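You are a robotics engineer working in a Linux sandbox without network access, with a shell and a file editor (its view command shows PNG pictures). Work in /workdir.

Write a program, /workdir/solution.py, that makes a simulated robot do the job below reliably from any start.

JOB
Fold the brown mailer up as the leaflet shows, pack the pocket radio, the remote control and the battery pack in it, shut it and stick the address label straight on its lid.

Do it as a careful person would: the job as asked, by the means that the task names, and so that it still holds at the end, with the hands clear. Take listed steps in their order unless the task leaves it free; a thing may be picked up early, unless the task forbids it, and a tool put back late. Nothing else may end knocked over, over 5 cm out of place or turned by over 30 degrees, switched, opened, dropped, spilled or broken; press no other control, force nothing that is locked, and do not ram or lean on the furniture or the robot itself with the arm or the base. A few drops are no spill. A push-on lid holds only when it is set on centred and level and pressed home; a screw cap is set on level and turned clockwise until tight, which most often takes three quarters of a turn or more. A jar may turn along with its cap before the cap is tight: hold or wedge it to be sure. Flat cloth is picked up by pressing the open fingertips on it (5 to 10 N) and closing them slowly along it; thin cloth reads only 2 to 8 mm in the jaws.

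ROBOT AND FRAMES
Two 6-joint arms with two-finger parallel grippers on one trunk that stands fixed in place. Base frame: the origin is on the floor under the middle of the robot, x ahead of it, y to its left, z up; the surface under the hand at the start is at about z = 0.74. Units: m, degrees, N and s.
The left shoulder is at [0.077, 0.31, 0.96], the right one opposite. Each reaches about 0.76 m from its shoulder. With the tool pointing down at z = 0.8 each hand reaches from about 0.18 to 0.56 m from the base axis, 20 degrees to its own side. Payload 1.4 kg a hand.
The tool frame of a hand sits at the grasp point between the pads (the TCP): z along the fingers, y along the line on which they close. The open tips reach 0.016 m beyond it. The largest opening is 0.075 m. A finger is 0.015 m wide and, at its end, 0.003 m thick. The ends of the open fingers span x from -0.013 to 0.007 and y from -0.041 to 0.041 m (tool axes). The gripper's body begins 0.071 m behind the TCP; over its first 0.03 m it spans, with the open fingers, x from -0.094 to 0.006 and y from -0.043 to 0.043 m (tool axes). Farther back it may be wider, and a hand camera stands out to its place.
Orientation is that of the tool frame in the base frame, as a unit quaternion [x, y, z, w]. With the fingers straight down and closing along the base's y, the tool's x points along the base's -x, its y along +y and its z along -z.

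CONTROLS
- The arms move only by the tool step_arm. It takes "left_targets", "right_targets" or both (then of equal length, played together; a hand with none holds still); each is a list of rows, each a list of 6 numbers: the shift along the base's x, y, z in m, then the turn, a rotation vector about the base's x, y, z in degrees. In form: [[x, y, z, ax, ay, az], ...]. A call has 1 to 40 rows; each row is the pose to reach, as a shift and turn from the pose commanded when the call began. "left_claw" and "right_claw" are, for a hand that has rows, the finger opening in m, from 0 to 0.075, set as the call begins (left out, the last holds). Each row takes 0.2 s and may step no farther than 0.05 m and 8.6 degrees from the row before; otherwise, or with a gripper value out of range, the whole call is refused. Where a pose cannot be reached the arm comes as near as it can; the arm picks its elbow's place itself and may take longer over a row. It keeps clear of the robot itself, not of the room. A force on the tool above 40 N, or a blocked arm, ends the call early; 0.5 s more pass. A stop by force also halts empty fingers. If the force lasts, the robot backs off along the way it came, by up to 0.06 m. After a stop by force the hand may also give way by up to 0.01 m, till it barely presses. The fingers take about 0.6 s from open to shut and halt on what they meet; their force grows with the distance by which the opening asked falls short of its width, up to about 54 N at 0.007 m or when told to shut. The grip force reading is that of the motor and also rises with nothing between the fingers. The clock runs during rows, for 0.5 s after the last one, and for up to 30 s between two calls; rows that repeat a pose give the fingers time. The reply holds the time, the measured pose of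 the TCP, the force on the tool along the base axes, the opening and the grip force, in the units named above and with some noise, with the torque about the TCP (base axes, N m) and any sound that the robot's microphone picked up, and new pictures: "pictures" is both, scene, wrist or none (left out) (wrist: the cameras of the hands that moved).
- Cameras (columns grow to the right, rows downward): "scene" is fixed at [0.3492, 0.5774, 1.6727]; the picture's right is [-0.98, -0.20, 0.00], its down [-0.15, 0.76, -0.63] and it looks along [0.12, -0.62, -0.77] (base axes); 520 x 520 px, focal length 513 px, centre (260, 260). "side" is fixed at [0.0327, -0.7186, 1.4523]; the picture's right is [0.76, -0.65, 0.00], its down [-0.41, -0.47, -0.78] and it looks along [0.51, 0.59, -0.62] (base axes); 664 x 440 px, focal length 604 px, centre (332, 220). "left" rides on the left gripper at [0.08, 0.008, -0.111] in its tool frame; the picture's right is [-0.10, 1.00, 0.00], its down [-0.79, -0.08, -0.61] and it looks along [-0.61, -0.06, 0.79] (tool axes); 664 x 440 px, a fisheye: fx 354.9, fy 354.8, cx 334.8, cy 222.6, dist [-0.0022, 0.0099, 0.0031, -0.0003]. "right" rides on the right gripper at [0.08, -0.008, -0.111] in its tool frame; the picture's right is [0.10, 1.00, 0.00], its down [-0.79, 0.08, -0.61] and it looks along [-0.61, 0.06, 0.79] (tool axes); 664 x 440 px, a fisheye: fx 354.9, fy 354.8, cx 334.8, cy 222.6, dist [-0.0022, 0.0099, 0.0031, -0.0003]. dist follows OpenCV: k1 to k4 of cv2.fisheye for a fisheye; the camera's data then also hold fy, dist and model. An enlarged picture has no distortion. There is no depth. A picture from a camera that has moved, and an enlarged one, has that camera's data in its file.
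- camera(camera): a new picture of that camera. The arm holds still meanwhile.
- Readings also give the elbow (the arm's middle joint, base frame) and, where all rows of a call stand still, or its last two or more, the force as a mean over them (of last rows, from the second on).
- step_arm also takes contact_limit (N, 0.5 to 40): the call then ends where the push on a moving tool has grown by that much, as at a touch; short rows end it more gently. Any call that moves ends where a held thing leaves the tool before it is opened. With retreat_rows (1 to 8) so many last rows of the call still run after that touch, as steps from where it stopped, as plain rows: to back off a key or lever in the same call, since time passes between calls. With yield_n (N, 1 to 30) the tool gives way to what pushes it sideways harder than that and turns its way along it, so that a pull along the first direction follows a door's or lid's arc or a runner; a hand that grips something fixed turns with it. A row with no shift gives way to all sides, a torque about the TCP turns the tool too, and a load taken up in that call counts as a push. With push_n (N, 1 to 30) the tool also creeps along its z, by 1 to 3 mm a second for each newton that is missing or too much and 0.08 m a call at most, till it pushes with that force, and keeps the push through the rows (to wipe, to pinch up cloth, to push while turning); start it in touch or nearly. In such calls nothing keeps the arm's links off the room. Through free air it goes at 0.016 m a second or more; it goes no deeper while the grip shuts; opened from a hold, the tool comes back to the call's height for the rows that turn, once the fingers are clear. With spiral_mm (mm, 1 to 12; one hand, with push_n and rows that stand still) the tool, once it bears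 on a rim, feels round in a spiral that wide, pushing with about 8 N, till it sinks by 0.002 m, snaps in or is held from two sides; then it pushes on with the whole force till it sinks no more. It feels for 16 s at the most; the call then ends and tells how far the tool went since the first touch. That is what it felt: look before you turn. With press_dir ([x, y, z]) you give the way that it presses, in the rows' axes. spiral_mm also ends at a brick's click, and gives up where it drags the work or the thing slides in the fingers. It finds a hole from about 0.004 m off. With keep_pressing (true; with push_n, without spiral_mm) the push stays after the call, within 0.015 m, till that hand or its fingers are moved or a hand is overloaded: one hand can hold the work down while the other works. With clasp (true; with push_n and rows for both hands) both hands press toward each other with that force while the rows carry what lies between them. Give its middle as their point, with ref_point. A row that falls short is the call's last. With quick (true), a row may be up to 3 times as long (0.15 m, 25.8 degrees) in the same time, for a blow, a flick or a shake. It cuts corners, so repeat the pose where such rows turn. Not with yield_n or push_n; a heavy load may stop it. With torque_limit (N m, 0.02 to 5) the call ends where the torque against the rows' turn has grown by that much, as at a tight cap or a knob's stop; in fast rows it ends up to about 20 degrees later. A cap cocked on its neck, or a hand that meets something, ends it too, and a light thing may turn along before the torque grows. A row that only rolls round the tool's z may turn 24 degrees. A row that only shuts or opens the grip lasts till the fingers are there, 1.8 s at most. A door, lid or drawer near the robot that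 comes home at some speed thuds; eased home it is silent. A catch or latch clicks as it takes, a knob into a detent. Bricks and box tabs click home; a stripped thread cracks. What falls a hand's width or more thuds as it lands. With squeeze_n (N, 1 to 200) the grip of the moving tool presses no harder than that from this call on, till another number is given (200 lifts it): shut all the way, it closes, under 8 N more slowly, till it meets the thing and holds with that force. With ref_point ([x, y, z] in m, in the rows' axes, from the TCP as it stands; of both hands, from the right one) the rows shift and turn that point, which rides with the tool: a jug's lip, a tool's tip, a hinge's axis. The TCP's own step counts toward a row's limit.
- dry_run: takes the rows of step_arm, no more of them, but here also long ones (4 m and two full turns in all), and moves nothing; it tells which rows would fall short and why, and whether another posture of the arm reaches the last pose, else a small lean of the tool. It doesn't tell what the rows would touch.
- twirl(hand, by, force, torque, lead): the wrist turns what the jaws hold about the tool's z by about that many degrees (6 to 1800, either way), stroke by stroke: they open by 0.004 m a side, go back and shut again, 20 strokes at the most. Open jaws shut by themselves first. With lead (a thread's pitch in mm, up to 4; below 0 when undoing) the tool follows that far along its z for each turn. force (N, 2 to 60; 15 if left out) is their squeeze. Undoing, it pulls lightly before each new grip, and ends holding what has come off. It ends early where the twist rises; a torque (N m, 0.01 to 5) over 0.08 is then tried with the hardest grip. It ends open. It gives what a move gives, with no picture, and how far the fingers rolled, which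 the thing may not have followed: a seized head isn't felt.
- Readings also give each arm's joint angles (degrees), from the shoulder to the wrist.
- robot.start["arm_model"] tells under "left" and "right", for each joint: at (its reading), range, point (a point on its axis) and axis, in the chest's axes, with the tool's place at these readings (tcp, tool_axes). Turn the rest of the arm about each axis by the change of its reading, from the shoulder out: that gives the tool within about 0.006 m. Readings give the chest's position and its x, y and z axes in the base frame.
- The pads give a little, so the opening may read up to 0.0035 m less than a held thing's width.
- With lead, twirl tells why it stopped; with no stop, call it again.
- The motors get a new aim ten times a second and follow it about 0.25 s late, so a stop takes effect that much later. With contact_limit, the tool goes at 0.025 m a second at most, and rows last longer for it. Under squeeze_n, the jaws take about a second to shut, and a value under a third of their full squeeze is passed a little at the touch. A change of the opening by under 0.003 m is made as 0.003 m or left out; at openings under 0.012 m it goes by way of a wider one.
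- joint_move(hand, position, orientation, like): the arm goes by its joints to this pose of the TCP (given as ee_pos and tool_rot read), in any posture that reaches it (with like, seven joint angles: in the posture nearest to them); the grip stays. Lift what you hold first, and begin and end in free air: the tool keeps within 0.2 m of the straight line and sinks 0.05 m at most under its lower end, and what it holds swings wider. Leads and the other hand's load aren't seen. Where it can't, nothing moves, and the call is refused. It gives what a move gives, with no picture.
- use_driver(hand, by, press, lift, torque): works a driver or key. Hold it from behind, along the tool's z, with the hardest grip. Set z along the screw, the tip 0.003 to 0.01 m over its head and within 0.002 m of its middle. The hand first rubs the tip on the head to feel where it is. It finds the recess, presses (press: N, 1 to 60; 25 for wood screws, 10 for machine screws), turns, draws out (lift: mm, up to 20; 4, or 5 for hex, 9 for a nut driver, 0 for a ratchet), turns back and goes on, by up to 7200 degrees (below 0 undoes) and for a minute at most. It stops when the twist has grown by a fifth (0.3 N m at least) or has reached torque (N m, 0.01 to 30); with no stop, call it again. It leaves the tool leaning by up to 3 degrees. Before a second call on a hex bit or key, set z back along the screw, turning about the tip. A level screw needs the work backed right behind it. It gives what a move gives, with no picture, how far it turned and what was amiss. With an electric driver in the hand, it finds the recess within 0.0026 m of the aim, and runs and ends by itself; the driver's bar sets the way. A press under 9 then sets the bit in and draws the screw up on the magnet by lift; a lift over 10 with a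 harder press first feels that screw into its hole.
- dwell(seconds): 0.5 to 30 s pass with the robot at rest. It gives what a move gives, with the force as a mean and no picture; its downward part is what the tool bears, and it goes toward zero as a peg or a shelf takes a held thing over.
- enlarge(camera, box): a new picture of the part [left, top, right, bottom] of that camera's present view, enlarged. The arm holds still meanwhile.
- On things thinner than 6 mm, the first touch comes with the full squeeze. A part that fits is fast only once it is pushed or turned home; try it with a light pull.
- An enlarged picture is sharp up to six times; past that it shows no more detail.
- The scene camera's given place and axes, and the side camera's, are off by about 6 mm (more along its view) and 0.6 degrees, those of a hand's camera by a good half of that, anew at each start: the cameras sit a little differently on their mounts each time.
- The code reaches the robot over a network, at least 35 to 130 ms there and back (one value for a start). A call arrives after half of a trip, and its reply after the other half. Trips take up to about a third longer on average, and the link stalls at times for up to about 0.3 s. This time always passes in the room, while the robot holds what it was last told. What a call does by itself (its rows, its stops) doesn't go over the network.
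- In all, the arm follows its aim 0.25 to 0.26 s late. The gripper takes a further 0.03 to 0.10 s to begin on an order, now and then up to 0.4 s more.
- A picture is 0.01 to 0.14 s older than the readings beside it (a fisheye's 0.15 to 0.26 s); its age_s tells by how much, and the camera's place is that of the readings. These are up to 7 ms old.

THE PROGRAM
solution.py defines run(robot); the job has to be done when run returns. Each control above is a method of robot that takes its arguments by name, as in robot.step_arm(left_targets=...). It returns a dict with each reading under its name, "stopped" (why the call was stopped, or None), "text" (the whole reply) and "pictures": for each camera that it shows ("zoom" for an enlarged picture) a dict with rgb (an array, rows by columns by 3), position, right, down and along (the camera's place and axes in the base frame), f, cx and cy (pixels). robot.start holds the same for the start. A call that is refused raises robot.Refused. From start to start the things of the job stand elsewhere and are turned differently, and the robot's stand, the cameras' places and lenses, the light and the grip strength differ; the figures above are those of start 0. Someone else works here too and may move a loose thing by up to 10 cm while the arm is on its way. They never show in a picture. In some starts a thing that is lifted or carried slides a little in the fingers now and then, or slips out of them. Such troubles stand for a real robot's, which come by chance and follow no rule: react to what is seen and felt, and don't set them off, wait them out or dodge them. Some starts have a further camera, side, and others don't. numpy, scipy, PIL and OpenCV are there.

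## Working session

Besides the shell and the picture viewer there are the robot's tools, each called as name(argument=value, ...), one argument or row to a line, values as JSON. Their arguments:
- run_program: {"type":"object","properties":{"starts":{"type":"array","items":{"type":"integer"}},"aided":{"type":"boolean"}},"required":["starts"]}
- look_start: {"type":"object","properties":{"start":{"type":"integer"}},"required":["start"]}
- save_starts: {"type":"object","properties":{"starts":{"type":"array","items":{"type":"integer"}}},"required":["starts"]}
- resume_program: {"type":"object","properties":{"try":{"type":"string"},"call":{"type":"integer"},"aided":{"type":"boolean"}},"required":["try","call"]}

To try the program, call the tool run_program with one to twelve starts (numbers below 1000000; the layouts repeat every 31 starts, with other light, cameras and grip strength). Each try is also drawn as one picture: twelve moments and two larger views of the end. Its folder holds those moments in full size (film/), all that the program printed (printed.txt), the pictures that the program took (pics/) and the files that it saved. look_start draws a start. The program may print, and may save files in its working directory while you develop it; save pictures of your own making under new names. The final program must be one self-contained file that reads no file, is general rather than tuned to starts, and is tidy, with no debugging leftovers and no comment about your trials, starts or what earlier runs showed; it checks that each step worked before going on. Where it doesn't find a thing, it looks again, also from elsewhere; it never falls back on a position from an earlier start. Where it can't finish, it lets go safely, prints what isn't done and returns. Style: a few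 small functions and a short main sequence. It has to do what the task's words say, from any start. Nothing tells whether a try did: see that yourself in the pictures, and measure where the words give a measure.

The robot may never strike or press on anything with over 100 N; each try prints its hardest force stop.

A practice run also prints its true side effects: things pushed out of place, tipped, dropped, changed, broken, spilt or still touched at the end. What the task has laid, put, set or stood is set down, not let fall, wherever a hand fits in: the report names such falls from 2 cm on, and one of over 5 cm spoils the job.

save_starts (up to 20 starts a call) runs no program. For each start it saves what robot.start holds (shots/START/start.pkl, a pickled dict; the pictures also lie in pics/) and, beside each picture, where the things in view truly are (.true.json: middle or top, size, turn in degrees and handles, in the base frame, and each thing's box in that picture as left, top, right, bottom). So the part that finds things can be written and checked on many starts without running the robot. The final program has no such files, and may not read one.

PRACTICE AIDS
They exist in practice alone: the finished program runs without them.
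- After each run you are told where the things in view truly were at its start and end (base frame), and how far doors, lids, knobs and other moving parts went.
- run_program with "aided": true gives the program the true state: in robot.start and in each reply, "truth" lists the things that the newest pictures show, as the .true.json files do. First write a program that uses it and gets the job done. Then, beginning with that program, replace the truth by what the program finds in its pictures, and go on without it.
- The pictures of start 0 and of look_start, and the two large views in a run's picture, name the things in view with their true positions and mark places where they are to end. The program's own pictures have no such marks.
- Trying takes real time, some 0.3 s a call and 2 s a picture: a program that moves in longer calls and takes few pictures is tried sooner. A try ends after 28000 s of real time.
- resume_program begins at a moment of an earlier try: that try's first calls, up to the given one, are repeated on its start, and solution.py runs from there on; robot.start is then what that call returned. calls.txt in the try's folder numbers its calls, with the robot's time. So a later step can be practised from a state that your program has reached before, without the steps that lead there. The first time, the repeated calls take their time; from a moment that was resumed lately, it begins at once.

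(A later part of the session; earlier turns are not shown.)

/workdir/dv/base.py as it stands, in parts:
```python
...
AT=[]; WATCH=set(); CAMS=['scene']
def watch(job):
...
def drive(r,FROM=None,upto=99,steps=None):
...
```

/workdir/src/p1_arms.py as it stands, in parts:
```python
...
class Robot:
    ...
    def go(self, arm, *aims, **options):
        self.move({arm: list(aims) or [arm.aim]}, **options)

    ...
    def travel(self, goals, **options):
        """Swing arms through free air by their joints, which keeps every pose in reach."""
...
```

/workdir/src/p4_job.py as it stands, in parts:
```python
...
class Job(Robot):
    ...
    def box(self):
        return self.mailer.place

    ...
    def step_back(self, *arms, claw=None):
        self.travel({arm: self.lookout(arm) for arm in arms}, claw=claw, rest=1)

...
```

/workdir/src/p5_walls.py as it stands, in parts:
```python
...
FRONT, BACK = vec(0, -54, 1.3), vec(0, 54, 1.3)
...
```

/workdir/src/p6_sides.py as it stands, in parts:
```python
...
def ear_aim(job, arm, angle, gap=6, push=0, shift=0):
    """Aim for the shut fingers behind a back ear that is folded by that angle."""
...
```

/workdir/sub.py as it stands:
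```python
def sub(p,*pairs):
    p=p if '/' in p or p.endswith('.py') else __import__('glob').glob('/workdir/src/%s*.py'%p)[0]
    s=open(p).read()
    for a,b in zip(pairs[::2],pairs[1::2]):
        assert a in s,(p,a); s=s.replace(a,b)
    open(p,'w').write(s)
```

```bash
cd /workdir && cat dv/w.py dv/all.py b lw; sed -n 1,75p src/p2_eyes.py
```

```text
def run(r):
    global MOST_GIVE, MOST_OFFSET
    MOST_GIVE, MOST_OFFSET = 99, 9
    job=Job(Link(r)); JOB[:]=[job]; a=job.left; job.mailer.put(400,-100,-90)
    job.travel({job.right:Place(300,-500,-90).aim(220*Z,closing_x(1))})
    for x,y,tool in ((415,-135,pointing(-1,42,5,Y)),(415,-40,pointing(-1,42,5,Y)),(380,30,pointing(-1,42,5,Y)),(480,-120,pointing(-1,42,5,Y)),(420,0,closing_x(-1)),(400,-60,closing_y(-1,0,-25))):
        aim=Place(x,y,-90).aim((0,0,3),tool)
        try:
            job.travel({a:aim.shifted(70*Z)},claw=0); job.press({a:aim},12); base=a.aim; txt=''
            for f in np.arange(14,36,1.5):
                before=(a.q,a.read)
                at=base._replace(load=vec(0,0,-f,0,0,0))
                job.go(a,at,rest=5)
                e=a.inverse(*a.told)-a.inverse(*a.read); o=vec(*row(a.read,a.told))
                txt='f%.1f s%.0f err%s off%.3f dz%.3f ang%.1f q%s'%(f,a.strain,e.round(1),np.linalg.norm(o[:3]),o[2],np.linalg.norm(o[3:]),a.q.round())
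            _print(x,y,'never',txt)
        except Trouble as t: _print(x,y,str(t)[11:60],'| last ok:',' '.join(txt.split()))
        job.go(a,a.aim.slack(),a.aim.shifted(70*Z))
def run(r): drive(r)
#!/bin/bash
# ./b        -> final solution.py ;  ./b NAME -> with dv/base.py and dv/NAME.py appended
cd /workdir; cat src/p*.py > solution.py
if [ -n "$1" ]; then cat dv/base.py dv/$1.py >> solution.py; fi
python3 -m pyflakes solution.py 2>/dev/null | grep -v "redefinition\|unused" | head; python3 -c "import ast;ast.parse(open('solution.py').read())"; wc -l solution.py
#!/usr/bin/env python3
# ./lw RUN_startN a b : moves with the watch lines merged
import re,sys,glob
L=open(glob.glob('/workdir/runs/%s*/log.txt'%sys.argv[1])[0]).read().split('\n'); a,b=map(int,sys.argv[2:4]); out=[]; n=0
for l in L:
    if l.startswith('  #'): n=int(l.split()[0][1:])
    if not a<=n<=b: continue
    l2=re.sub(r' o[\d.]+',lambda m:m[0] if float(m[0][2:])>.05 and float(m[0][2:])<15 else '',re.sub(r'<[a-z_]*:[0-9]*','',re.sub(' +',' ',l))).replace('[ ','[').replace(' ]',']').replace('. ',' ').replace('.]',']')
    if l.startswith('  #'): out.append(re.sub(r' t\d+','',l2))
    elif l.startswith('    W'): out[-1]+='|'+l2[3:]
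    elif l.startswith('LOOK'): out.append(re.sub(r' \w+=(-?\d+)>\1\([^)]*\)~\d+','',l2))
    else: out.append(l2)
print('\n'.join(o[:230] for o in out))


# ---------------------------------------------------------------- shapes

def rectangle(length, width):
    return [(a * length / 2, b * width / 2) for a, b in ((-1, -1), (1, -1), (1, 1), (-1, 1))]


def mailer_panels():
    """Each panel's parent, a point and the direction of its hinge, and its outline when flat."""
    def both_halves(half):
        return half + [(-x, y) for x, y in half[::-1]]

    ear = [(95, 57), (142, 57.5), (145, 60), (145, 104), (120, 119), (95, 120)]
    panels = {
        "base": (None, (0, 0), (1, 0), rectangle(196.6, 108)),
        "front": ("base", (0, -54), (-1, 0), both_halves([(3, -112), (7, -114.5), (10, -121.5), (95, -121.5), (95, -54)])),
        "back": ("base", (0, 54), (1, 0), both_halves([(95, 54), (95, 122.2)])),
        "lid": ("back", (0, 122.2), (1, 0), both_halves([(87.3, 122.2), (87.3, 227.4)])),
        "flap": ("lid", (0, 227.4), (1, 0), both_halves([(83, 227.4), (83, 271), (80.5, 280), (74, 286.5), (65, 289)]))}
    right = {
        "front ear": ("front", 95, [(x, -y) for x, y in ear]),
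        "back ear": ("back", 95, ear),
        "outer": ("base", 98.3, [(98.3, -55), (166.3, -55), (166.3, 55), (98.3, 55)]),
        "top": ("outer", 166.3, [(166.3, -51.5), (173.1, -51.5), (173.1, 51.5), (166.3, 51.5)]),
        "inner": ("top", 173.1, [(173.1, -51.5), (240, -48.5), (240, 48.5), (173.1, 51.5)]),
        "wing": ("lid", 87.3, [(87.3, 125), (104, 128.5), (120, 138), (135, 151.5), (147, 168), (147, 199), (87.3, 219.5)])}
    for (name, (parent, hinge, outline)), (word, s) in product(right.items(), (("left", -1), ("right", 1))):
        panels[f"{word} {name}"] = (parent if parent in panels else f"{word} {parent}", (s * hinge, 0), (0, -s),
                                    [(s * x, y) for x, y in outline])
    return panels


def state_at(pose):
    return dict(zip(("x", "y", "yaw"), map(float, pose)))


class Sheet:
    """Hinged panels of one tint; its state is its place and the angle of each fold."""

    def __init__(self, tint, panels, height, thickness=0.0):
        self.tint, self.panels, self.height, self.thickness = tint, panels, height, thickness
        self.state = dict.fromkeys(["x", "y", "z", "yaw", *panels], 0.0)
        self.doubt, self.yaws, self.least_match = {}, (-180, 0), .3
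        samples = []
        for k, (*_, outline) in enumerate(panels.values()):
            for a, b in zip(np.array(outline), np.roll(outline, -1, 0)):
                length = np.linalg.norm(b - a)
                samples += [(k, *(a + t * (b - a)), 0, *(b - a) / length, 0)
                            for t in np.linspace(0, 1, int(length / 6) + 2)[:-1]]
        self.owner, self.points, self.along = np.split(np.array(samples), [1, 4], 1)
        self.owner = self.owner.ravel().astype(int)

    @classmethod
    def plain(cls, tint, length, width, height, thickness=0):
        return cls(tint, {"face": (None, (0, 0), (1, 0), rectangle(length, width))}, height, thickness)

    @property
    def place(self):
        return Place(self.state["x"], self.state["y"], self.state["yaw"], TABLE + self.state["z"])

    def put(self, x, y, yaw):
        self.state.update(x=x, y=y, z=0.0, yaw=yaw)
        return self.place

    def posed(self, state, points=None):
        """Points round all panels in the base frame, with the axes of the panel of each."""
        frames = {None: (spin(2, state["yaw"]), vec(state["x"], state["y"], TABLE + self.height + state["z"]))}
        for name, (parent, hinge, (a, b), _) in self.panels.items():
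            R, origin = frames[parent]
            folded = R @ spin(abs(b), (a + b) * state[name])
            frames[name] = folded, origin + (R - folded) @ vec(*hinge, 0)
        R, origin = (np.array([frames[name][i] for name in self.panels])[self.owner] for i in (0, 1))
        return np.einsum("nij,nj->ni", R, self.points if points is None else points) + origin, R
```

```bash
cd /workdir && cat > dv/w.py <<'E'
def fold_back_ear(job, arm, top):
    name, out, aim = arm.name + " back ear", arm.side * X, partial(ear_aim, job, arm)
    start = max(0, job.fold[name] - 10)
    job.travel({arm: aim(start, 20, shift=55 * out + 85 * Z)}, claw=0)
    job.go(arm, aim(start, 20, shift=30 * out + 15 * Z), aim(start, 20), step=20)
    job.go(arm, *[aim(angle, 6, 2.5) for angle in np.arange(start, 61, 10)], step=12); watch(job)
    for a in [aim(70,6,2.5),aim(80,6,2.5)]+[aim(angle, 4, 4) for angle in np.linspace(90, top, 6)]:
        job.go(arm, a, step=12); watch(job)
    job.go(arm, *map(aim, np.linspace(top, 65, 6)), aim(60, 20, shift=10 * out + 45 * Z), step=12)
    job.step_back(arm, claw=75); watch(job)
    raise KeyError
def run(r):
    CAMS[:]=['scene','left']; AT[:]=['left back ear','back wall']
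    drive(r,FROM='141',upto=3)
E
./b w; grep MARK runs/141_start95/log.txt runs/141_start99/log.txt runs/141_start93/log.txt
```

```text
2024 solution.py
runs/141_start95/log.txt:MARK 1 call 38 t 49.9 real 67 pics 22
runs/141_start95/log.txt:MARK 2 call 135 t 225.0 real 184 pics 36
runs/141_start99/log.txt:MARK 1 call 36 t 46.8 real 63 pics 21
runs/141_start99/log.txt:MARK 2 call 163 t 274.5 real 209 pics 38
runs/141_start99/log.txt:MARK 3 call 277 t 489.7 real 378 pics 56
runs/141_start99/log.txt:MARK 4 call 312 t 561.2 real 435 pics 61
runs/141_start99/log.txt:MARK 5 call 365 t 637.0 real 500 pics 65
runs/141_start99/log.txt:MARK 6 call 407 t 697.1 real 554 pics 68
runs/141_start93/log.txt:MARK 1 call 28 t 38.8 real 55 pics 17
runs/141_start93/log.txt:MARK 2 call 130 t 218.9 real 173 pics 33
```

resume_program(
  try="141_start95",
  call=135,
  aided=true,
)

```text
start 95: the program ran to its end; ended at 270 s after 50 calls; force stops 0; side effects: ml box front is still touched; picture: runs/142_start95/film.png
truly, at the start (base frame, m): brown mailer middle [0.409, -0.117, 0.741], turned -87.0 degrees; pocket radio middle [0.41, 0.188, 0.748], turned -93.0 degrees; brown mailer inside top [0.413, -0.117, 0.743], turned -87.0 degrees; remote control middle [0.496, 0.21, 0.748], turned -99.0 degrees; battery pack middle [0.588, 0.145, 0.748], turned -115.0 degrees; address label middle [0.504, -0.5, 0.815], turned -99.0 degrees; brown mailer front wall middle [0.321, -0.121, 0.741], turned to 0.0 degrees (shut 90.0, open 0.0); brown mailer right front ear middle [0.328, -0.24, 0.741], turned to -0.0 degrees (shut 90.0, open 0.0); brown mailer right outer wall middle [0.416, -0.249, 0.741], turned to -0.0 degrees (shut 90.0, open 0.0); brown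 mailer right wall top middle [0.417, -0.286, 0.741], turned to 0.0 degrees (shut 90.0, open 0.0); brown mailer left front ear middle [0.317, -0.002, 0.741], turned to -0.0 degrees (shut 90.0, open 0.0); brown mailer right inner wall middle [0.419, -0.323, 0.741], turned to 0.0 degrees (shut 90.0, open 0.0); brown mailer back wall middle [0.497, -0.112, 0.741], turned to -0.0 degrees (shut 90.0, open 0.0); brown mailer right back ear middle [0.501, -0.231, 0.741], turned to 0.0 degrees (shut 90.0, open 0.0); brown mailer left outer wall middle [0.402, 0.016, 0.741], turned to -0.0 degrees (shut 90.0, open 0.0); brown mailer left wall top middle [0.4, 0.053, 0.741], turned to 0.0 degrees (shut 90.0, open 0.0)
truly, at the end (base frame, m): brown mailer middle [0.404, -0.122, 0.742], turned -91.0 degrees; pocket radio middle [0.41, 0.188, 0.748], turned -93.0 degrees; brown mailer inside top [0.408, -0.122, 0.743], turned -91.0 degrees; remote control middle [0.496, 0.21, 0.748], turned -99.0 degrees; battery pack middle [0.588, 0.145, 0.748], turned -115.0 degrees; address label middle [0.504, -0.5, 0.815], turned -99.0 degrees; brown mailer right front ear middle [0.329, -0.234, 0.772], turned to -40.9 degrees (shut 90.0, open 0.0); brown mailer front wall middle [0.346, -0.121, 0.775], turned to 83.6 degrees (shut 90.0, open 0.0); brown mailer right outer wall middle [0.402, -0.254, 0.742], turned to 0.7 degrees (shut 90.0, open 0.0); brown mailer right wall top middle [0.402, -0.292, 0.742], turned to -0.1 degrees (shut 90.0, open 0.0); brown mailer right back ear middle [0.478, -0.242, 0.766], turned to 0.1 degrees (shut 90.0, open 0.0); brown mailer back wall middle [0.48, -0.123, 0.767], turned to 48.2 degrees (shut 90.0, open 0.0); brown mailer right inner wall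 middle [0.401, -0.329, 0.743], turned to -0.1 degrees (shut 90.0, open 0.0); brown mailer left front ear middle [0.371, -0.026, 0.777], turned to 88.2 degrees (shut 90.0, open 0.0); brown mailer left inner wall middle [0.406, 0.085, 0.742], turned to -0.0 degrees (shut 90.0, open 0.0); brown mailer left wall top middle [0.405, 0.048, 0.742], turned to 0.1 degrees (shut 90.0, open 0.0)
truly, parts that move: brown mailer front wall turns from 90 (shut) to 0 (open) degrees: 0 at the start, -0.5 to 161.1 on the way, 83.6 at the end; brown mailer right front ear turns from 90 (shut) to 0 (open) degrees: -0 at the start, -72.9 to -0 on the way, -40.9 at the end; brown mailer right outer wall turns from 90 (shut) to 0 (open) degrees: -0 at the start, -0 to 0.8 on the way, 0.7 at the end; brown mailer right wall top turns from 90 (shut) to 0 (open) degrees: 0 at the start, -0.1 to 0.1 on the way, -0.1 at the end; brown mailer left front ear turns from 90 (shut) to 0 (open) degrees: -0 at the start, -77.6 to 166.1 on the way, 88.2 at the end; brown mailer right inner wall turns from 90 (shut) to 0 (open) degrees: 0 at the start, -0.1 to 0 on the way, -0.1 at the end; brown mailer back wall turns from 90 (shut) to 0 (open) degrees: -0 at the start, -0.2 to 108.8 on the way, 48.2 at the end; brown mailer right back ear turns from 90 (shut) to 0 (open) degrees: 0 at the start, 0 to 0.1 on the way, 0.1 at the end
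Traceback (most recent call last):
  File "solution.py", line 2000, in drive
    log('STEP',k,step.__name__); attempt(job,step)
                                 ~~~~~~~^^^^^^^^^^
  File "solution.py", line 1868, in attempt
    return step(job)
  File "solution.py", line 1419, in fold_left
    fold_side(job, job.left)
    ~~~~~~~~~^^^^^^^^^^^^^^^
  File "solution.py", line 1283, in fold_side
    fold(job, arm, top + more)
    ~~~~^^^^^^^^^^^^^^^^^^^^^^
  File "solution.py", line 2021, in fold_back_ear
    raise KeyError
KeyError
```

```bash
cd /workdir && ./lw 142_start95 150 190; ls runs/142_start95/pics | tail -44 | grep png | tr '\n' ' '
```

```text
 #150 fold_back_ear:2014 L[-187 88 97]>[-190 90 98] f[1 0 0] s7 other s13
 #151 fold_back_ear:2015 L[-132 88 12]>[-131 89 15] f[1 1 0] s6 other s11
 #152 fold_back_ear:2016 L[-119 50 43]>[-115 46 44] f[1 -1 1] s5 other s12|Lbaea@[-108.9 51.1 47] Lbaea=56 fr=88 [-3 -6 -0]
 #155 fold_back_ear:2018 L[-113 47 45]>[-109 43 46] f[2 0 1] s5 other s12|Lbaea@[-104.9 49.2 48] bawa@[-0.2 70 39] Lbaea=67 fr=88 ba=58 [-3 -6 -0]
 #158 fold_back_ear:2018 L[-107 45 47]>[-103 41 46] f[1 -1 2] s3 other s12|Lbaea@[-99.9 48.3 47] bawa@[-0.2 71 37] Lbaea=79 fr=87 ba=58 [-3 -6 -0]
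 #161 fold_back_ear:2018 L[-99 44 48]>[-88 38 50] f[1 -1 2] s4 other s12|Lbaea@[-89.9 51.4 42] bawa@[-0.3 72 30] Lbaea=103 fr=84 ba=57 [-4 -6 -0]
 #164 fold_back_ear:2018 L[-92 44 48]>[-75 39 56] f[1 0 0] s4 other s12|Lbaea@[-86 58.5 41] bawa@[-0.3 76 27] Lbaea=113 fr=84 ba=48 [-4 -6 -0]
 #167 fold_back_ear:2018 L[-85 45 47]>[-65 43 57] f[0 0 -1] s5 other s13|Lbaea@[-109.1 60.1 39] bawa@[-0.3 76 27] Lbaea=56 fr=84 ba=48 [-4 -6 -0]
 #170 fold_back_ear:2018 L[-78 47 45]>[-63 48 53] f[0 0 -1] s5 other s12|Lbaea@[-109.1 60.1 39] bawa@[-0.3 76 27] Lbaea=56 fr=84 ba=48 [-4 -6 -0]
 #173 fold_back_ear:2018 L[-72 50 43]>[-60 51 49] f[0 1 -1] s5 other s12|Lbaea@[-109.1 60.1 39] bawa@[-0.3 76 27] Lbaea=56 fr=84 ba=48 [-4 -6 -0]
 #176 fold_back_ear:2018 L[-67 54 40]>[-59 57 43] f[0 0 -1] s6 other s12|Lbaea@[-109.1 60.1 39] bawa@[-0.3 76 27] Lbaea=56 fr=84 ba=48 [-4 -6 -0]
 #179 fold_back_ear:2019 L[-141 55 83]>[-141 55 84] f[-1 -1 1] s3 other s13
 #180 fold_back_ear:2020 L[-218 -36 150]>[-219 -36 150] f[-1 0 1] s2 other s12|bawa@[-0.3 76 27] fr=84 ba=48 [-4 -6 -0]
Traceback (most recent call last):
 File "solution.py", line 2000, in drive
 log('STEP',k,step.__name__); attempt(job,step)
 ~~~~~~~^^^^^^^^^^
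 File "solution.py", line 1868, in attempt
 return step(job)
 File "solution.py", line 1419, in fold_left
 fold_side(job, job.left)
 ~~~~~~~~~^^^^^^^^^^^^^^^
 File "solution.py", line 1283, in fold_side
 fold(job, arm, top + more)
 ~~~~^^^^^^^^^^^^^^^^^^^^^^
 File "solution.py", line 2021, in fold_back_ear
 raise KeyError
KeyError

END [404 -122 -91] Rfrea=-41 fr=84 Rou=1 Rto=-0 Rbaea=0 ba=48 Rin=-0 Lfrea=88 Lin=-0 Lto=0 adla[376 107 75]-8 pora[-310 1 8]-2 reco[-334 86 8]-8 bapa[-270 179 8]-24

185_left.png 187_scene.png 188_left.png 190_scene.png 191_left.png 193_scene.png 194_left.png 196_scene.png 197_left.png 199_scene.png 200_left.png 202_scene.png 203_left.png 205_scene.png 206_left.png 208_scene.png 209_left.png 212_scene.png 213_left.png 214_scene.png 215_left.png 216_right.png 
```

```bash
cd /workdir && cat > e.py <<'E'
from sub import sub
sub('p6','''def ear_aim(job, arm, angle, gap=6, push=0, shift=0):
    """Aim for the shut fingers behind a back ear that is folded by that angle."""
''','''def ear_aim(job, arm, angle, gap=6, push=0, shift=0, radius=31):
    """Aim for the shut fingers behind a back ear that is folded by that angle."""
''','''    return job.box.aim(BACK + 95 * out + 30 * up + 37 * along - gap * ahead + shift,
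''','''    return job.box.aim(BACK + 95 * out + 30 * up + np.interp(angle, (20, 70), (37, radius)) * along - gap * ahead + shift,
''','''def fold_back_ear(job, arm, top):
    """Sweep a back ear round, well past square."""
    name, out, aim = arm.name + " back ear", arm.side * X, partial(ear_aim, job, arm)
    start = max(0, job.fold[name] - 10)
''','''def fold_back_ear(job, arm, more):
    """Sweep a back ear round, well past square; with more, farther and nearer its crease."""
    name, out, aim = arm.name + " back ear", arm.side * X, partial(ear_aim, job, arm, radius=31 - more / 2)
    start, top = max(0, job.fold[name] - 10), 146 + more
''','''*[aim(angle, 4, 4) for angle in np.linspace(90, top, 6)], step=12, rest=10)''','''*[aim(angle, 4, np.interp(angle, (110, 146), (2.5, 4))) for angle in np.linspace(90, top, 6)], step=12, rest=10)''',
'''def fold_front_ear(job, arm, top):''','''def fold_front_ear(job, arm, more):''',
'''    start = job.fold[name]

    def aim(angle, height''','''    start, top = job.fold[name], 158 + more

    def aim(angle, height''',
'''for part, fold, top in ("front ear", fold_front_ear, 158), ("back ear", fold_back_ear, 146):''','''for part, fold in ("front ear", fold_front_ear), ("back ear", fold_back_ear):''',
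'''fold(job, arm, top + more)''','''fold(job, arm, more)''')
E
python3 e.py; cat > dv/w.py <<'E'
_fbe=fold_back_ear
def fold_back_ear(job,arm,more):
    _fbe(job,arm,more); watch(job)
def run(r):
    CAMS[:]=['scene','left','right']; AT[:]=['left back ear','right back ear']
    drive(r,FROM='141',upto=4)
E
./b w
```

```text
2016 solution.py
```

resume_program(
  try="141_start95",
  call=135,
  aided=true,
)

```text
start 95: the program ran to its end; ended at 366 s after 79 calls; force stops 0; side effects: none; picture: runs/143_start95/film.png
truly, at the start (base frame, m): brown mailer middle [0.409, -0.117, 0.741], turned -87.0 degrees; pocket radio middle [0.41, 0.188, 0.748], turned -93.0 degrees; brown mailer inside top [0.413, -0.117, 0.743], turned -87.0 degrees; remote control middle [0.496, 0.21, 0.748], turned -99.0 degrees; battery pack middle [0.588, 0.145, 0.748], turned -115.0 degrees; address label middle [0.504, -0.5, 0.815], turned -99.0 degrees; brown mailer front wall middle [0.321, -0.121, 0.741], turned to 0.0 degrees (shut 90.0, open 0.0); brown mailer right front ear middle [0.328, -0.24, 0.741], turned to -0.0 degrees (shut 90.0, open 0.0); brown mailer right outer wall middle [0.416, -0.249, 0.741], turned to -0.0 degrees (shut 90.0, open 0.0); brown mailer right wall top middle [0.417, -0.286, 0.741], turned to 0.0 degrees (shut 90.0, open 0.0); brown mailer left front ear middle [0.317, -0.002, 0.741], turned to -0.0 degrees (shut 90.0, open 0.0); brown mailer right inner wall middle [0.419, -0.323, 0.741], turned to 0.0 degrees (shut 90.0, open 0.0); brown mailer back wall middle [0.497, -0.112, 0.741], turned to -0.0 degrees (shut 90.0, open 0.0); brown mailer right back ear middle [0.501, -0.231, 0.741], turned to 0.0 degrees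 (shut 90.0, open 0.0); brown mailer left outer wall middle [0.402, 0.016, 0.741], turned to -0.0 degrees (shut 90.0, open 0.0); brown mailer left wall top middle [0.4, 0.053, 0.741], turned to 0.0 degrees (shut 90.0, open 0.0)
truly, at the end (base frame, m): brown mailer middle [0.401, 0.008, 0.741], turned -88.0 degrees; pocket radio middle [0.41, 0.188, 0.748], turned -93.0 degrees; brown mailer inside top [0.405, 0.008, 0.743], turned -88.0 degrees; remote control middle [0.496, 0.21, 0.748], turned -99.0 degrees; battery pack middle [0.588, 0.145, 0.748], turned -115.0 degrees; address label middle [0.504, -0.5, 0.815], turned -99.0 degrees; brown mailer right inner wall middle [0.408, -0.168, 0.816], turned to 1.3 degrees (shut 90.0, open 0.0); brown mailer left inner wall middle [0.395, 0.186, 0.814], turned to 1.2 degrees (shut 90.0, open 0.0); brown mailer right wall top middle [0.407, -0.143, 0.79], turned to 1.3 degrees (shut 90.0, open 0.0); brown mailer left wall top middle [0.396, 0.16, 0.789], turned to 1.1 degrees (shut 90.0, open 0.0); brown mailer left outer wall middle [0.397, 0.132, 0.764], turned to 41.5 degrees (shut 90.0, open 0.0); brown mailer right outer wall middle [0.406, -0.115, 0.765], turned to 42.9 degrees (shut 90.0, open 0.0); brown mailer left front ear middle [0.366, 0.103, 0.776], turned to 88.0 degrees (shut 90.0, open 0.0); brown mailer right front ear middle [0.373, -0.089, 0.776], turned to 87.5 degrees (shut 90.0, open 0.0); brown mailer left back ear middle [0.458, 0.111, 0.781], turned to 74.6 degrees (shut 90.0, open 0.0); brown mailer right back ear middle [0.465, -0.089, 0.781], turned to 78.7 degrees (shut 90.0, open 0.0)
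truly, parts that move: brown mailer front wall turns from 90 (shut) to 0 (open) degrees: 0 at the start, 0 to 98.2 on the way, 86.1 at the end; brown mailer right front ear turns from 90 (shut) to 0 (open) degrees: -0 at the start, -41 to 164.9 on the way, 87.5 at the end; brown mailer right outer wall turns from 90 (shut) to 0 (open) degrees: -0 at the start, -0 to 85.6 on the way, 42.9 at the end; brown mailer right wall top turns from 90 (shut) to 0 (open) degrees: 0 at the start, -0.2 to 11.7 on the way, 1.3 at the end; brown mailer left front ear turns from 90 (shut) to 0 (open) degrees: -0 at the start, -43.8 to 165.8 on the way, 88 at the end; brown mailer right inner wall turns from 90 (shut) to 0 (open) degrees: 0 at the start, -0.2 to 10.8 on the way, 1.3 at the end; brown mailer back wall turns from 90 (shut) to 0 (open) degrees: -0 at the start, -0 to 48.7 on the way, 45.4 at the end; brown mailer right back ear turns from 90 (shut) to 0 (open) degrees: 0 at the start, 0 to 143.4 on the way, 78.7 at the end
all done 211 calls
```

resume_program(
  try="141_start93",
  call=130,
  aided=true,
)

```text
start 93: the program ran to its end; ended at 362 s after 79 calls; force stops 1, the hardest at 40 N; side effects: none; picture: runs/144_start93/film.png
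truly, at the start (base frame, m): brown mailer middle [0.453, -0.14, 0.741], turned -129.0 degrees; pocket radio middle [0.407, 0.209, 0.748], turned -94.0 degrees; brown mailer inside top [0.456, -0.143, 0.743], turned -129.0 degrees; remote control middle [0.486, 0.251, 0.748], turned -89.0 degrees; battery pack middle [0.594, 0.232, 0.748], turned -75.0 degrees; address label middle [0.534, -0.466, 0.815], turned -98.0 degrees; brown mailer right front ear middle [0.311, -0.179, 0.741], turned to -0.0 degrees (shut 90.0, open 0.0); brown mailer right outer wall middle [0.37, -0.244, 0.741], turned to -0.0 degrees (shut 90.0, open 0.0); brown mailer right wall top middle [0.346, -0.273, 0.741], turned to -0.0 degrees (shut 90.0, open 0.0); brown mailer right inner wall middle [0.323, -0.301, 0.741], turned to 0.0 degrees (shut 90.0, open 0.0); brown mailer front wall middle [0.384, -0.085, 0.741], turned to 0.0 degrees (shut 90.0, open 0.0); brown mailer right back ear middle [0.446, -0.287, 0.741], turned to 0.0 degrees (shut 90.0, open 0.0); brown mailer back wall middle [0.521, -0.195, 0.741], turned to -0.0 degrees (shut 90.0, open 0.0); brown mailer right lid wing middle [0.518, -0.337, 0.741], turned to 0.0 degrees (shut 90.0, open 0.0); brown mailer left front ear middle [0.459, 0.007, 0.741], turned to -0.0 degrees (shut 90.0, open 0.0); brown mailer lid middle [0.589, -0.249, 0.741], turned to -0.0 degrees (shut 90.0, open 0.0)
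truly, at the end (base frame, m): brown mailer middle [0.406, 0.01, 0.741], turned -88.0 degrees; pocket radio middle [0.407, 0.209, 0.748], turned -94.0 degrees; brown mailer inside top [0.41, 0.011, 0.743], turned -88.0 degrees; remote control middle [0.486, 0.251, 0.748], turned -89.0 degrees; battery pack middle [0.594, 0.232, 0.748], turned -75.0 degrees; address label middle [0.534, -0.466, 0.815], turned -98.0 degrees; brown mailer left inner wall middle [0.398, 0.188, 0.815], turned to 1.3 degrees (shut 90.0, open 0.0); brown mailer right inner wall middle [0.413, -0.168, 0.815], turned to 1.3 degrees (shut 90.0, open 0.0); brown mailer left wall top middle [0.399, 0.162, 0.789], turned to 1.2 degrees (shut 90.0, open 0.0); brown mailer right wall top middle [0.412, -0.141, 0.789], turned to 1.3 degrees (shut 90.0, open 0.0); brown mailer left outer wall middle [0.4, 0.134, 0.764], turned to 41.8 degrees (shut 90.0, open 0.0); brown mailer left front ear middle [0.369, 0.105, 0.776], turned to 88.1 degrees (shut 90.0, open 0.0); brown mailer right outer wall middle [0.411, -0.113, 0.764], turned to 41.6 degrees (shut 90.0, open 0.0); brown mailer right front ear middle [0.378, -0.087, 0.776], turned to 86.5 degrees (shut 90.0, open 0.0); brown mailer left back ear middle [0.461, 0.114, 0.781], turned to 75.5 degrees (shut 90.0, open 0.0); brown mailer right back ear middle [0.47, -0.087, 0.781], turned to 76.9 degrees (shut 90.0, open 0.0)
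truly, parts that move: brown mailer right front ear turns from 90 (shut) to 0 (open) degrees: -0 at the start, -71.2 to 160.7 on the way, 86.5 at the end; brown mailer right outer wall turns from 90 (shut) to 0 (open) degrees: -0 at the start, -0 to 83.8 on the way, 41.6 at the end; brown mailer right wall top turns from 90 (shut) to 0 (open) degrees: -0 at the start, -0.5 to 11.9 on the way, 1.3 at the end; brown mailer right inner wall turns from 90 (shut) to 0 (open) degrees: 0 at the start, -0.3 to 11.2 on the way, 1.3 at the end; brown mailer front wall turns from 90 (shut) to 0 (open) degrees: 0 at the start, -0.5 to 160.7 on the way, 86.3 at the end; brown mailer right back ear turns from 90 (shut) to 0 (open) degrees: 0 at the start, 0 to 140.1 on the way, 76.9 at the end; brown mailer back wall turns from 90 (shut) to 0 (open) degrees: -0 at the start, -0.1 to 108.6 on the way, 46.2 at the end; brown mailer right lid wing turns from 90 (shut) to 0 (open) degrees: 0 at the start, 0 to 0.1 on the way, 0.1 at the end
all done 206 calls
```

resume_program(
  try="141_start99",
  call=163,
  aided=true,
)

```text
start 99: the program ran to its end; ended at 415 s after 79 calls; force stops 0; side effects: none; picture: runs/145_start99/film.png
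truly, at the start (base frame, m): brown mailer middle [0.429, -0.142, 0.741], turned -69.0 degrees; pocket radio middle [0.387, 0.153, 0.748], turned -112.0 degrees; brown mailer inside top [0.432, -0.141, 0.743], turned -69.0 degrees; remote control middle [0.477, 0.2, 0.748], turned -95.0 degrees; battery pack middle [0.549, 0.162, 0.748], turned -62.0 degrees; address label middle [0.479, -0.516, 0.815], turned -94.0 degrees; brown mailer front wall middle [0.347, -0.174, 0.741], turned to 0.0 degrees (shut 90.0, open 0.0); brown mailer right front ear middle [0.391, -0.284, 0.741], turned to -0.0 degrees (shut 90.0, open 0.0); brown mailer right outer wall middle [0.476, -0.266, 0.741], turned to -0.0 degrees (shut 90.0, open 0.0); brown mailer left front ear middle [0.305, -0.062, 0.741], turned to -0.0 degrees (shut 90.0, open 0.0); brown mailer back wall middle [0.511, -0.11, 0.741], turned to -0.0 degrees (shut 90.0, open 0.0); brown mailer left outer wall middle [0.381, -0.018, 0.741], turned to -0.0 degrees (shut 90.0, open 0.0); brown mailer right wall top middle [0.49, -0.301, 0.741], turned to 0.0 degrees (shut 90.0, open 0.0); brown mailer right back ear middle [0.552, -0.222, 0.741], turned to 0.0 degrees (shut 90.0, open 0.0); brown mailer left wall top middle [0.368, 0.016, 0.741], turned to 0.0 degrees (shut 90.0, open 0.0); brown mailer right inner wall middle [0.503, -0.335, 0.741], turned to 0.0 degrees (shut 90.0, open 0.0)
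truly, at the end (base frame, m): brown mailer middle [0.396, -0.02, 0.741], turned -90.0 degrees; pocket radio middle [0.387, 0.156, 0.748], turned -111.0 degrees; brown mailer inside top [0.4, -0.02, 0.743], turned -90.0 degrees; remote control middle [0.477, 0.2, 0.748], turned -95.0 degrees; battery pack middle [0.549, 0.162, 0.748], turned -62.0 degrees; address label middle [0.479, -0.516, 0.815], turned -94.0 degrees; brown mailer right inner wall middle [0.397, -0.195, 0.817], turned to 1.3 degrees (shut 90.0, open 0.0); brown mailer left inner wall middle [0.395, 0.158, 0.815], turned to 1.2 degrees (shut 90.0, open 0.0); brown mailer right wall top middle [0.397, -0.17, 0.791], turned to 2.2 degrees (shut 90.0, open 0.0); brown mailer left wall top middle [0.395, 0.132, 0.789], turned to 1.1 degrees (shut 90.0, open 0.0); brown mailer right outer wall middle [0.397, -0.143, 0.765], turned to 43.2 degrees (shut 90.0, open 0.0); brown mailer left outer wall middle [0.395, 0.104, 0.764], turned to 42.0 degrees (shut 90.0, open 0.0); brown mailer left front ear middle [0.364, 0.076, 0.775], turned to 87.7 degrees (shut 90.0, open 0.0); brown mailer right front ear middle [0.365, -0.116, 0.775], turned to 87.7 degrees (shut 90.0, open 0.0); brown mailer left back ear middle [0.455, 0.081, 0.781], turned to 76.0 degrees (shut 90.0, open 0.0); brown mailer right back ear middle [0.456, -0.118, 0.781], turned to 81.2 degrees (shut 90.0, open 0.0)
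truly, parts that move: brown mailer front wall turns from 90 (shut) to 0 (open) degrees: 0 at the start, -2.2 to 161.4 on the way, 87.1 at the end; brown mailer right front ear turns from 90 (shut) to 0 (open) degrees: -0 at the start, -74.7 to 164.1 on the way, 87.7 at the end; brown mailer right outer wall turns from 90 (shut) to 0 (open) degrees: -0 at the start, -0 to 86.7 on the way, 43.2 at the end; brown mailer left front ear turns from 90 (shut) to 0 (open) degrees: -0 at the start, -78.8 to 165.7 on the way, 87.7 at the end; brown mailer back wall turns from 90 (shut) to 0 (open) degrees: -0 at the start, -0.9 to 110.8 on the way, 46.7 at the end; brown mailer left outer wall turns from 90 (shut) to 0 (open) degrees: -0 at the start, -0 to 83.9 on the way, 42 at the end; brown mailer right wall top turns from 90 (shut) to 0 (open) degrees: 0 at the start, -0.1 to 12.6 on the way, 2.2 at the end; brown mailer right back ear turns from 90 (shut) to 0 (open) degrees: 0 at the start, 0 to 147.6 on the way, 81.2 at the end
all done 239 calls
```

```bash
cd /workdir && for r in runs/14[345]_*; do echo $r; grep -A1 'fold_back_ear:12[3-4]' $r/log.txt | grep -v '^--' | sed 's/<[a-z_]*:[0-9]*//g; s/  */ /g' | awk 'NR%5==3||NR%5==0' | cut -c1-150; grep '^EAR\|^PRINT\|^END' $r/log.txt; done
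```

```text
runs/143_start95
 #152 t261 fold_back_ear:1237 L[-72 56 38]>[-69 59 41] o0.0 f[ 2 2 -2] s4 other s11
 W Lbaea@[-102.1 62.2 41. ] fr=83 Lbaea=75 [-4. -6. -0.]
 #190 t332 fold_back_ear:1237 R[72 59 37]>[71 62 39] o0.0 f[-2 2 -2] s4 other s10
 W Rbaea@[99.1 61.3 41. ] fr=82 Rbaea=79 Lou=42 [-3. -6. -0.]
EAR left front ear 96 88.2
EAR left back ear 78 None
EAR right front ear 93 87.5
EAR right back ear 81 None
PRINT all done 211 calls
END [401.   8. -88.] Rin=1 Lin=1 Rto=1 Lto=1 Lou=42 Rou=43 Lfrea=88 Rfrea=88 Lbaea=75 Rbaea=79 adla[511.  85.  75.]-11 pora[-180.   15.    8.]-5 reco[-199.  102.    8.]-11 bapa[-130.  192.    8.]-27
runs/144_start93
 #147 t256 fold_back_ear:1237 L[-72 56 38]>[-68 59 41] o0.0 f[ 1 0 -1] s3 other s9
 W Lbaea@[-101. 63. 41.] fr=82 Lbaea=76 [-7. -8. -1.]
 #185 t328 fold_back_ear:1237 R[72 58 37]>[72 60 38] o0.0 f[-3 4 -3] s4 other s8
 W Rbaea@[101.2 60.5 41. ] fr=82 Rbaea=77 Lou=42 [ -5. -11. -1.]
EAR left front ear 87 88.2
EAR left back ear 78 None
EAR right front ear 87 86.5
EAR right back ear 78 None
PRINT all done 206 calls
END [406.  10. -88.] Lin=1 Rin=1 Lto=1 Rto=1 Lou=42 Lfrea=88 Rou=42 Rfrea=86 Lbaea=76 Rbaea=77 adla[480. 111.  75.]-10 pora[-199.    8.    8.]-6 reco[-238.   88.    8.]-1 bapa[-215.  196.    8.]+13
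runs/145_start99
 #180 t310 fold_back_ear:1237 L[-72 55 38]>[-72 60 39] o0.0 f[ 2 4 -2] s4 other s12
 W Lbaea@[-101. 61. 41.] fr=82 Lbaea=76 [7. 4. 0.]
 #218 t382 fold_back_ear:1237 R[72 58 37]>[69 62 41] o0.0 f[-4 2 -3] s4 other s9
 W Rbaea@[98. 60. 41.] fr=83 Rbaea=81 Lou=41 [6. 1. 0.]
EAR left front ear 93 87.7
EAR left back ear 81 None
EAR right front ear 90 87.7
EAR right back ear 84 None
PRINT all done 239 calls
END [396. -20. -90.] Rin=1 Lin=1 Rto=2 Lto=1 Rou=43 Lou=42 Lfrea=88 Rfrea=88 Lbaea=76 Rbaea=81 adla[496.  83.  75.]-4 pora[-176.   -9.    8.]-21 reco[-220.   81.    8.]-5 bapa[-182.  153.    8.]+28
```

```bash
cd /workdir && cat > e.py <<'E'
from sub import sub
sub('p6','''def ear_aim(job, arm, angle, gap=6, push=0, shift=0, radius=31):''','''def ear_aim(job, arm, angle, gap=6, push=0, shift=0, nearer=0):''',
'''    return job.box.aim(BACK + 95 * out + 30 * up + np.interp(angle, (20, 70), (37, radius)) * along - gap * ahead + shift,
''','''    radius = np.interp(angle, (20, 70, 112, 146), (37, 31, 31, 37)) - nearer
    return job.box.aim(BACK + 95 * out + 30 * up + radius * along - gap * ahead + shift,
''','''radius=31 - more / 2)''','''nearer=more / 2)''','146 + more\n','148 + more\n')
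E
python3 e.py; ./b w; sed -n 1,200p src/p7_pack.py
```

```text
2017 solution.py


# ---------------------------------------------------------------- packing

def shift_box(job, place):
    """Clamp the folded mailer between the two hands and slide it to a place, unless it lies there."""
    def aims(*stages):
        return {arm: [beside(job, arm, x, z, 25, force=(-clamp, 0), y=2, pitch=-38) for x, z, clamp in stages] for arm in job.arms}

    for _ in range(4):
        if (abs(job.box.pose - place) < (9, 12, 4)).all():
            return
        before = state_at(job.box.pose)
        job.travel({arm: path[0] for arm, path in aims((140, 100, 0)).items()}, claw=0)
        job.move(aims((115, 36, 0), (102, 36, 0), (102, 36, 7)), step=15)
        job.mailer.put(*place)
        job.move(aims((102, 36, 7)), step=12, turn=3, rest=1)
        job.move(aims((102, 36, 0), (115, 36, 0), (140, 100, 0)), step=15)
        job.review(before)
    raise Trouble("the mailer would not slide into place")


def grasp_aim(thing, across, turn, roll, pitch):
    """Aim for the open fingers on either side of a thing, the lower one just over the table."""
    height = 1 - 6 * sin(pitch) + (across / 2 + 9) * sin(abs(roll))
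    return thing.place.aim(height * Z, spin(2, turn) @ closing_y(-1, roll, pitch))


def best_grasp(job, name):
    """The handiest way to take a thing: the room that it leaves, and its width, turn, roll and pitch."""
    (length, width, _), arm = SIZES[name], job.left
    card, found = job.mailer.posed(job.fold)[0], [(-99, None)]
    for roll, pitch, turn in product((0, 7, -7), (-15, -25, -35), (0, 90, 180)):
        grasp = length if turn == 90 else width, turn, roll, pitch
        aims = [grasp_aim(job.items[name], *grasp).shifted(up * Z) for up in (0, 50)]
        if grasp[0] < 60 and arm.margin(*aims) > 4 and found[-1][0] < 10:
            opening = grasp[0] + 18
            found.append((min(10, headroom(job, arm, aims, opening, name), *[clearance(arm, a, opening, card) for a in aims]), grasp))
    return max(found, key=lambda option: option[0])


def packing_place(job):
    """Where the mailer leaves room to pick the things up, turned so that the wrist clears its lid."""
    now, others = job.box.pose, neighbours(job)

    def merit(pose):
        job.mailer.put(*pose)
        gap = np.linalg.norm(job.mailer.posed(job.fold)[0][:, None] - others, axis=2).min()
        rooms = [best_grasp(job, name)[0] for name in job.items]
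        room = headroom(job, job.right, [beside(job, job.right, 95, 35, 0, y=-5, pitch=-45)], 35)
        return min(gap - 8, room, 10) + rooms[0] + min(rooms) + 4 * (pose is now) - abs(pose[1] + 25) / 50

    places = [vec(max(395, job.edge + 110), y, -64) for y in range(25, -130, -25)]
    best = max(places + [now] * (abs(now - places[0]) < (15, 160, 6)).all().item(), key=merit)
    job.mailer.put(*now)
    return best


def pick(job, name):
    """Take a thing off the table; returns the width held and the hand's pitch."""
    arm, thing = job.left, job.items[name]
    room, grasp = best_grasp(job, name)
    if room < 0:
        raise Trouble(f"there is no way to take the {name}")
    across = grasp[0]
    for above in [grasp_aim(thing, *grasp).shifted(up * Z) for up in (140, 50)]:
        if arm.margin(above) > 4:
            job.travel({arm: above}, claw=across + 18, rest=1)
    view = View(job, arm)
    if not lies_at(view, thing, thing.place.pose, 15):
        raise Trouble(f"the {name} is not where it was")
    settle(view, thing)
    aim = grasp_aim(thing, *grasp)
    job.go(arm, aim.shifted(22 * Z))
    job.go(arm, aim, step=5)
    if arm.point()[2] > aim.tip[2] + 5:
        raise Trouble(f"a finger came down on the {name}")
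    job.go(arm, claw=0, squeeze=40, rest=3)
    if not across - 6 < arm.opening < across + 3:
        raise Trouble(f"the fingers missed the {name}")
    return across, grasp[3]


def over_pile(job, pitch, *point):
    return job.box.aim(point, closing_y(-1, 8, pitch))


def stow(job, name, level, across, pitch):
    """Carry a thing low round the lid's wing and set it on the pile; after trouble, put it back."""
    arm, aim, trail = job.left, partial(over_pile, job, pitch), [job.left.aim]

    def carry(*aims):
        for goal in aims:
            job.travel({arm: goal}, claw=across - 8)
            trail.append(goal)
            if arm.opening < across - 6:
                job.items[name].put(*arm.point()[:2], -90)
                raise Trouble(f"the {name} slipped from the fingers")

    try:
        carry(arm.aim.shifted(25 * Z))
        y, turn = job.tip(arm)[1], arm.joints(aim(-232, -3, 45)) - arm.q
        if y > 20 or abs(turn[5]) > 70:
            carry(Aim(job.box.base((-290, np.clip(y, 130, 220), 36)), arm.pose(arm.q + turn / 4)[1], np.zeros(6)),
                  aim(-290, 130, 36), aim(-260, 40, 40))
        carry(aim(-232, -3, 45))
        job.look(job.right)
        carry(aim(-185, -5, 100), aim(-100, -5, 100), aim(-15, -5, 100), aim(0, 3, 80))
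        low = max(level + 3 - 6 * sin(pitch) + across / 2 * sin(8), 87 - 76 * cos(pitch))
        job.go(arm, aim(0, 6, low + 15), step=12)
        job.go(arm, aim(0, 6, low), step=5, rest=1)
    except Trouble:
        for goal in trail[::-1] * (arm.opening > across - 6):
            job.travel({arm: goal}, step=15)
        raise
    job.go(arm, claw=across + 6, rest=3)
    job.go(arm, aim(0, 4, 75), aim(-10, -10, 115), step=15)


def lies_inside(job, name, level):
    """Whether a look into the mailer from above shows a thing on top of the pile."""
    arm, thing, outside = job.left, deepcopy(job.items[name]), over_pile(job, -15, -170, -35, 135)
    if job.tip(arm)[0] < -100:
        job.travel({arm: outside})
    job.go(arm, over_pile(job, -15, -10, -10, 115), claw=65, rest=1)
    view, thing.height = View(job, arm), thing.height + level
    job.go(arm, outside)
    return seen_near(view, thing, job.box.pose[:2], range(-180, 0, 4)) and (abs(job.box.local(thing.place.origin)) < (70, 35, 1)).all()


def pack(job):
    """Pile the things up in the mailer, the widest first."""
    for name, thing in list(job.items.items()):
        level = 3 + sum(size[2] for packed, size in SIZES.items() if packed not in job.items)
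        if name != job.last_taken or not lies_inside(job, name, level):
            shift_box(job, packing_place(job))
            find(job, job.left, {name: thing}, thing.place.pose[:2])
            grip, job.last_taken = pick(job, name), name
            stow(job, name, level, *grip)
            if not lies_inside(job, name, level):
                raise Trouble(f"the {name} is not in the mailer")
        del job.items[name]
        job.review()
```

resume_program(
  try="141_start95",
  call=135,
  aided=true,
)

```text
start 95: the program ran to its end; ended at 366 s after 79 calls; force stops 0; side effects: none; picture: runs/146_start95/film.png
truly, at the start (base frame, m): brown mailer middle [0.409, -0.117, 0.741], turned -87.0 degrees; pocket radio middle [0.41, 0.188, 0.748], turned -93.0 degrees; brown mailer inside top [0.413, -0.117, 0.743], turned -87.0 degrees; remote control middle [0.496, 0.21, 0.748], turned -99.0 degrees; battery pack middle [0.588, 0.145, 0.748], turned -115.0 degrees; address label middle [0.504, -0.5, 0.815], turned -99.0 degrees; brown mailer front wall middle [0.321, -0.121, 0.741], turned to 0.0 degrees (shut 90.0, open 0.0); brown mailer right front ear middle [0.328, -0.24, 0.741], turned to -0.0 degrees (shut 90.0, open 0.0); brown mailer right outer wall middle [0.416, -0.249, 0.741], turned to -0.0 degrees (shut 90.0, open 0.0); brown mailer right wall top middle [0.417, -0.286, 0.741], turned to 0.0 degrees (shut 90.0, open 0.0); brown mailer left front ear middle [0.317, -0.002, 0.741], turned to -0.0 degrees (shut 90.0, open 0.0); brown mailer right inner wall middle [0.419, -0.323, 0.741], turned to 0.0 degrees (shut 90.0, open 0.0); brown mailer back wall middle [0.497, -0.112, 0.741], turned to -0.0 degrees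 (shut 90.0, open 0.0); brown mailer right back ear middle [0.501, -0.231, 0.741], turned to 0.0 degrees (shut 90.0, open 0.0); brown mailer left outer wall middle [0.402, 0.016, 0.741], turned to -0.0 degrees (shut 90.0, open 0.0); brown mailer left wall top middle [0.4, 0.053, 0.741], turned to 0.0 degrees (shut 90.0, open 0.0)
truly, at the end (base frame, m): brown mailer middle [0.398, 0.009, 0.741], turned -89.0 degrees; pocket radio middle [0.41, 0.188, 0.748], turned -93.0 degrees; brown mailer inside top [0.402, 0.009, 0.743], turned -89.0 degrees; remote control middle [0.496, 0.21, 0.748], turned -99.0 degrees; battery pack middle [0.588, 0.145, 0.748], turned -115.0 degrees; address label middle [0.504, -0.5, 0.815], turned -99.0 degrees; brown mailer right inner wall middle [0.403, -0.169, 0.815], turned to 1.3 degrees (shut 90.0, open 0.0); brown mailer left inner wall middle [0.394, 0.188, 0.814], turned to 1.2 degrees (shut 90.0, open 0.0); brown mailer right wall top middle [0.402, -0.143, 0.789], turned to 1.3 degrees (shut 90.0, open 0.0); brown mailer left wall top middle [0.395, 0.161, 0.789], turned to 1.1 degrees (shut 90.0, open 0.0); brown mailer right outer wall middle [0.401, -0.115, 0.764], turned to 42.0 degrees (shut 90.0, open 0.0); brown mailer left outer wall middle [0.395, 0.133, 0.764], turned to 41.1 degrees (shut 90.0, open 0.0); brown mailer left front ear middle [0.364, 0.104, 0.776], turned to 88.1 degrees (shut 90.0, open 0.0); brown mailer right front ear middle [0.368, -0.088, 0.776], turned to 86.6 degrees (shut 90.0, open 0.0); brown mailer left back ear middle [0.456, 0.11, 0.781], turned to 77.8 degrees (shut 90.0, open 0.0); brown mailer right back ear middle [0.46, -0.089, 0.781], turned to 78.8 degrees (shut 90.0, open 0.0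)
truly, parts that move: brown mailer front wall turns from 90 (shut) to 0 (open) degrees: 0 at the start, 0 to 98.5 on the way, 86.2 at the end; brown mailer right front ear turns from 90 (shut) to 0 (open) degrees: -0 at the start, -41 to 163.5 on the way, 86.6 at the end; brown mailer right outer wall turns from 90 (shut) to 0 (open) degrees: -0 at the start, -0 to 84.7 on the way, 42 at the end; brown mailer right wall top turns from 90 (shut) to 0 (open) degrees: 0 at the start, -0.3 to 12 on the way, 1.3 at the end; brown mailer left front ear turns from 90 (shut) to 0 (open) degrees: -0 at the start, -43.8 to 166.1 on the way, 88.1 at the end; brown mailer right inner wall turns from 90 (shut) to 0 (open) degrees: 0 at the start, -0.2 to 11.3 on the way, 1.3 at the end; brown mailer back wall turns from 90 (shut) to 0 (open) degrees: -0 at the start, -0 to 48.7 on the way, 46.2 at the end; brown mailer right back ear turns from 90 (shut) to 0 (open) degrees: 0 at the start, 0 to 143.3 on the way, 78.8 at the end
all done 211 calls
```

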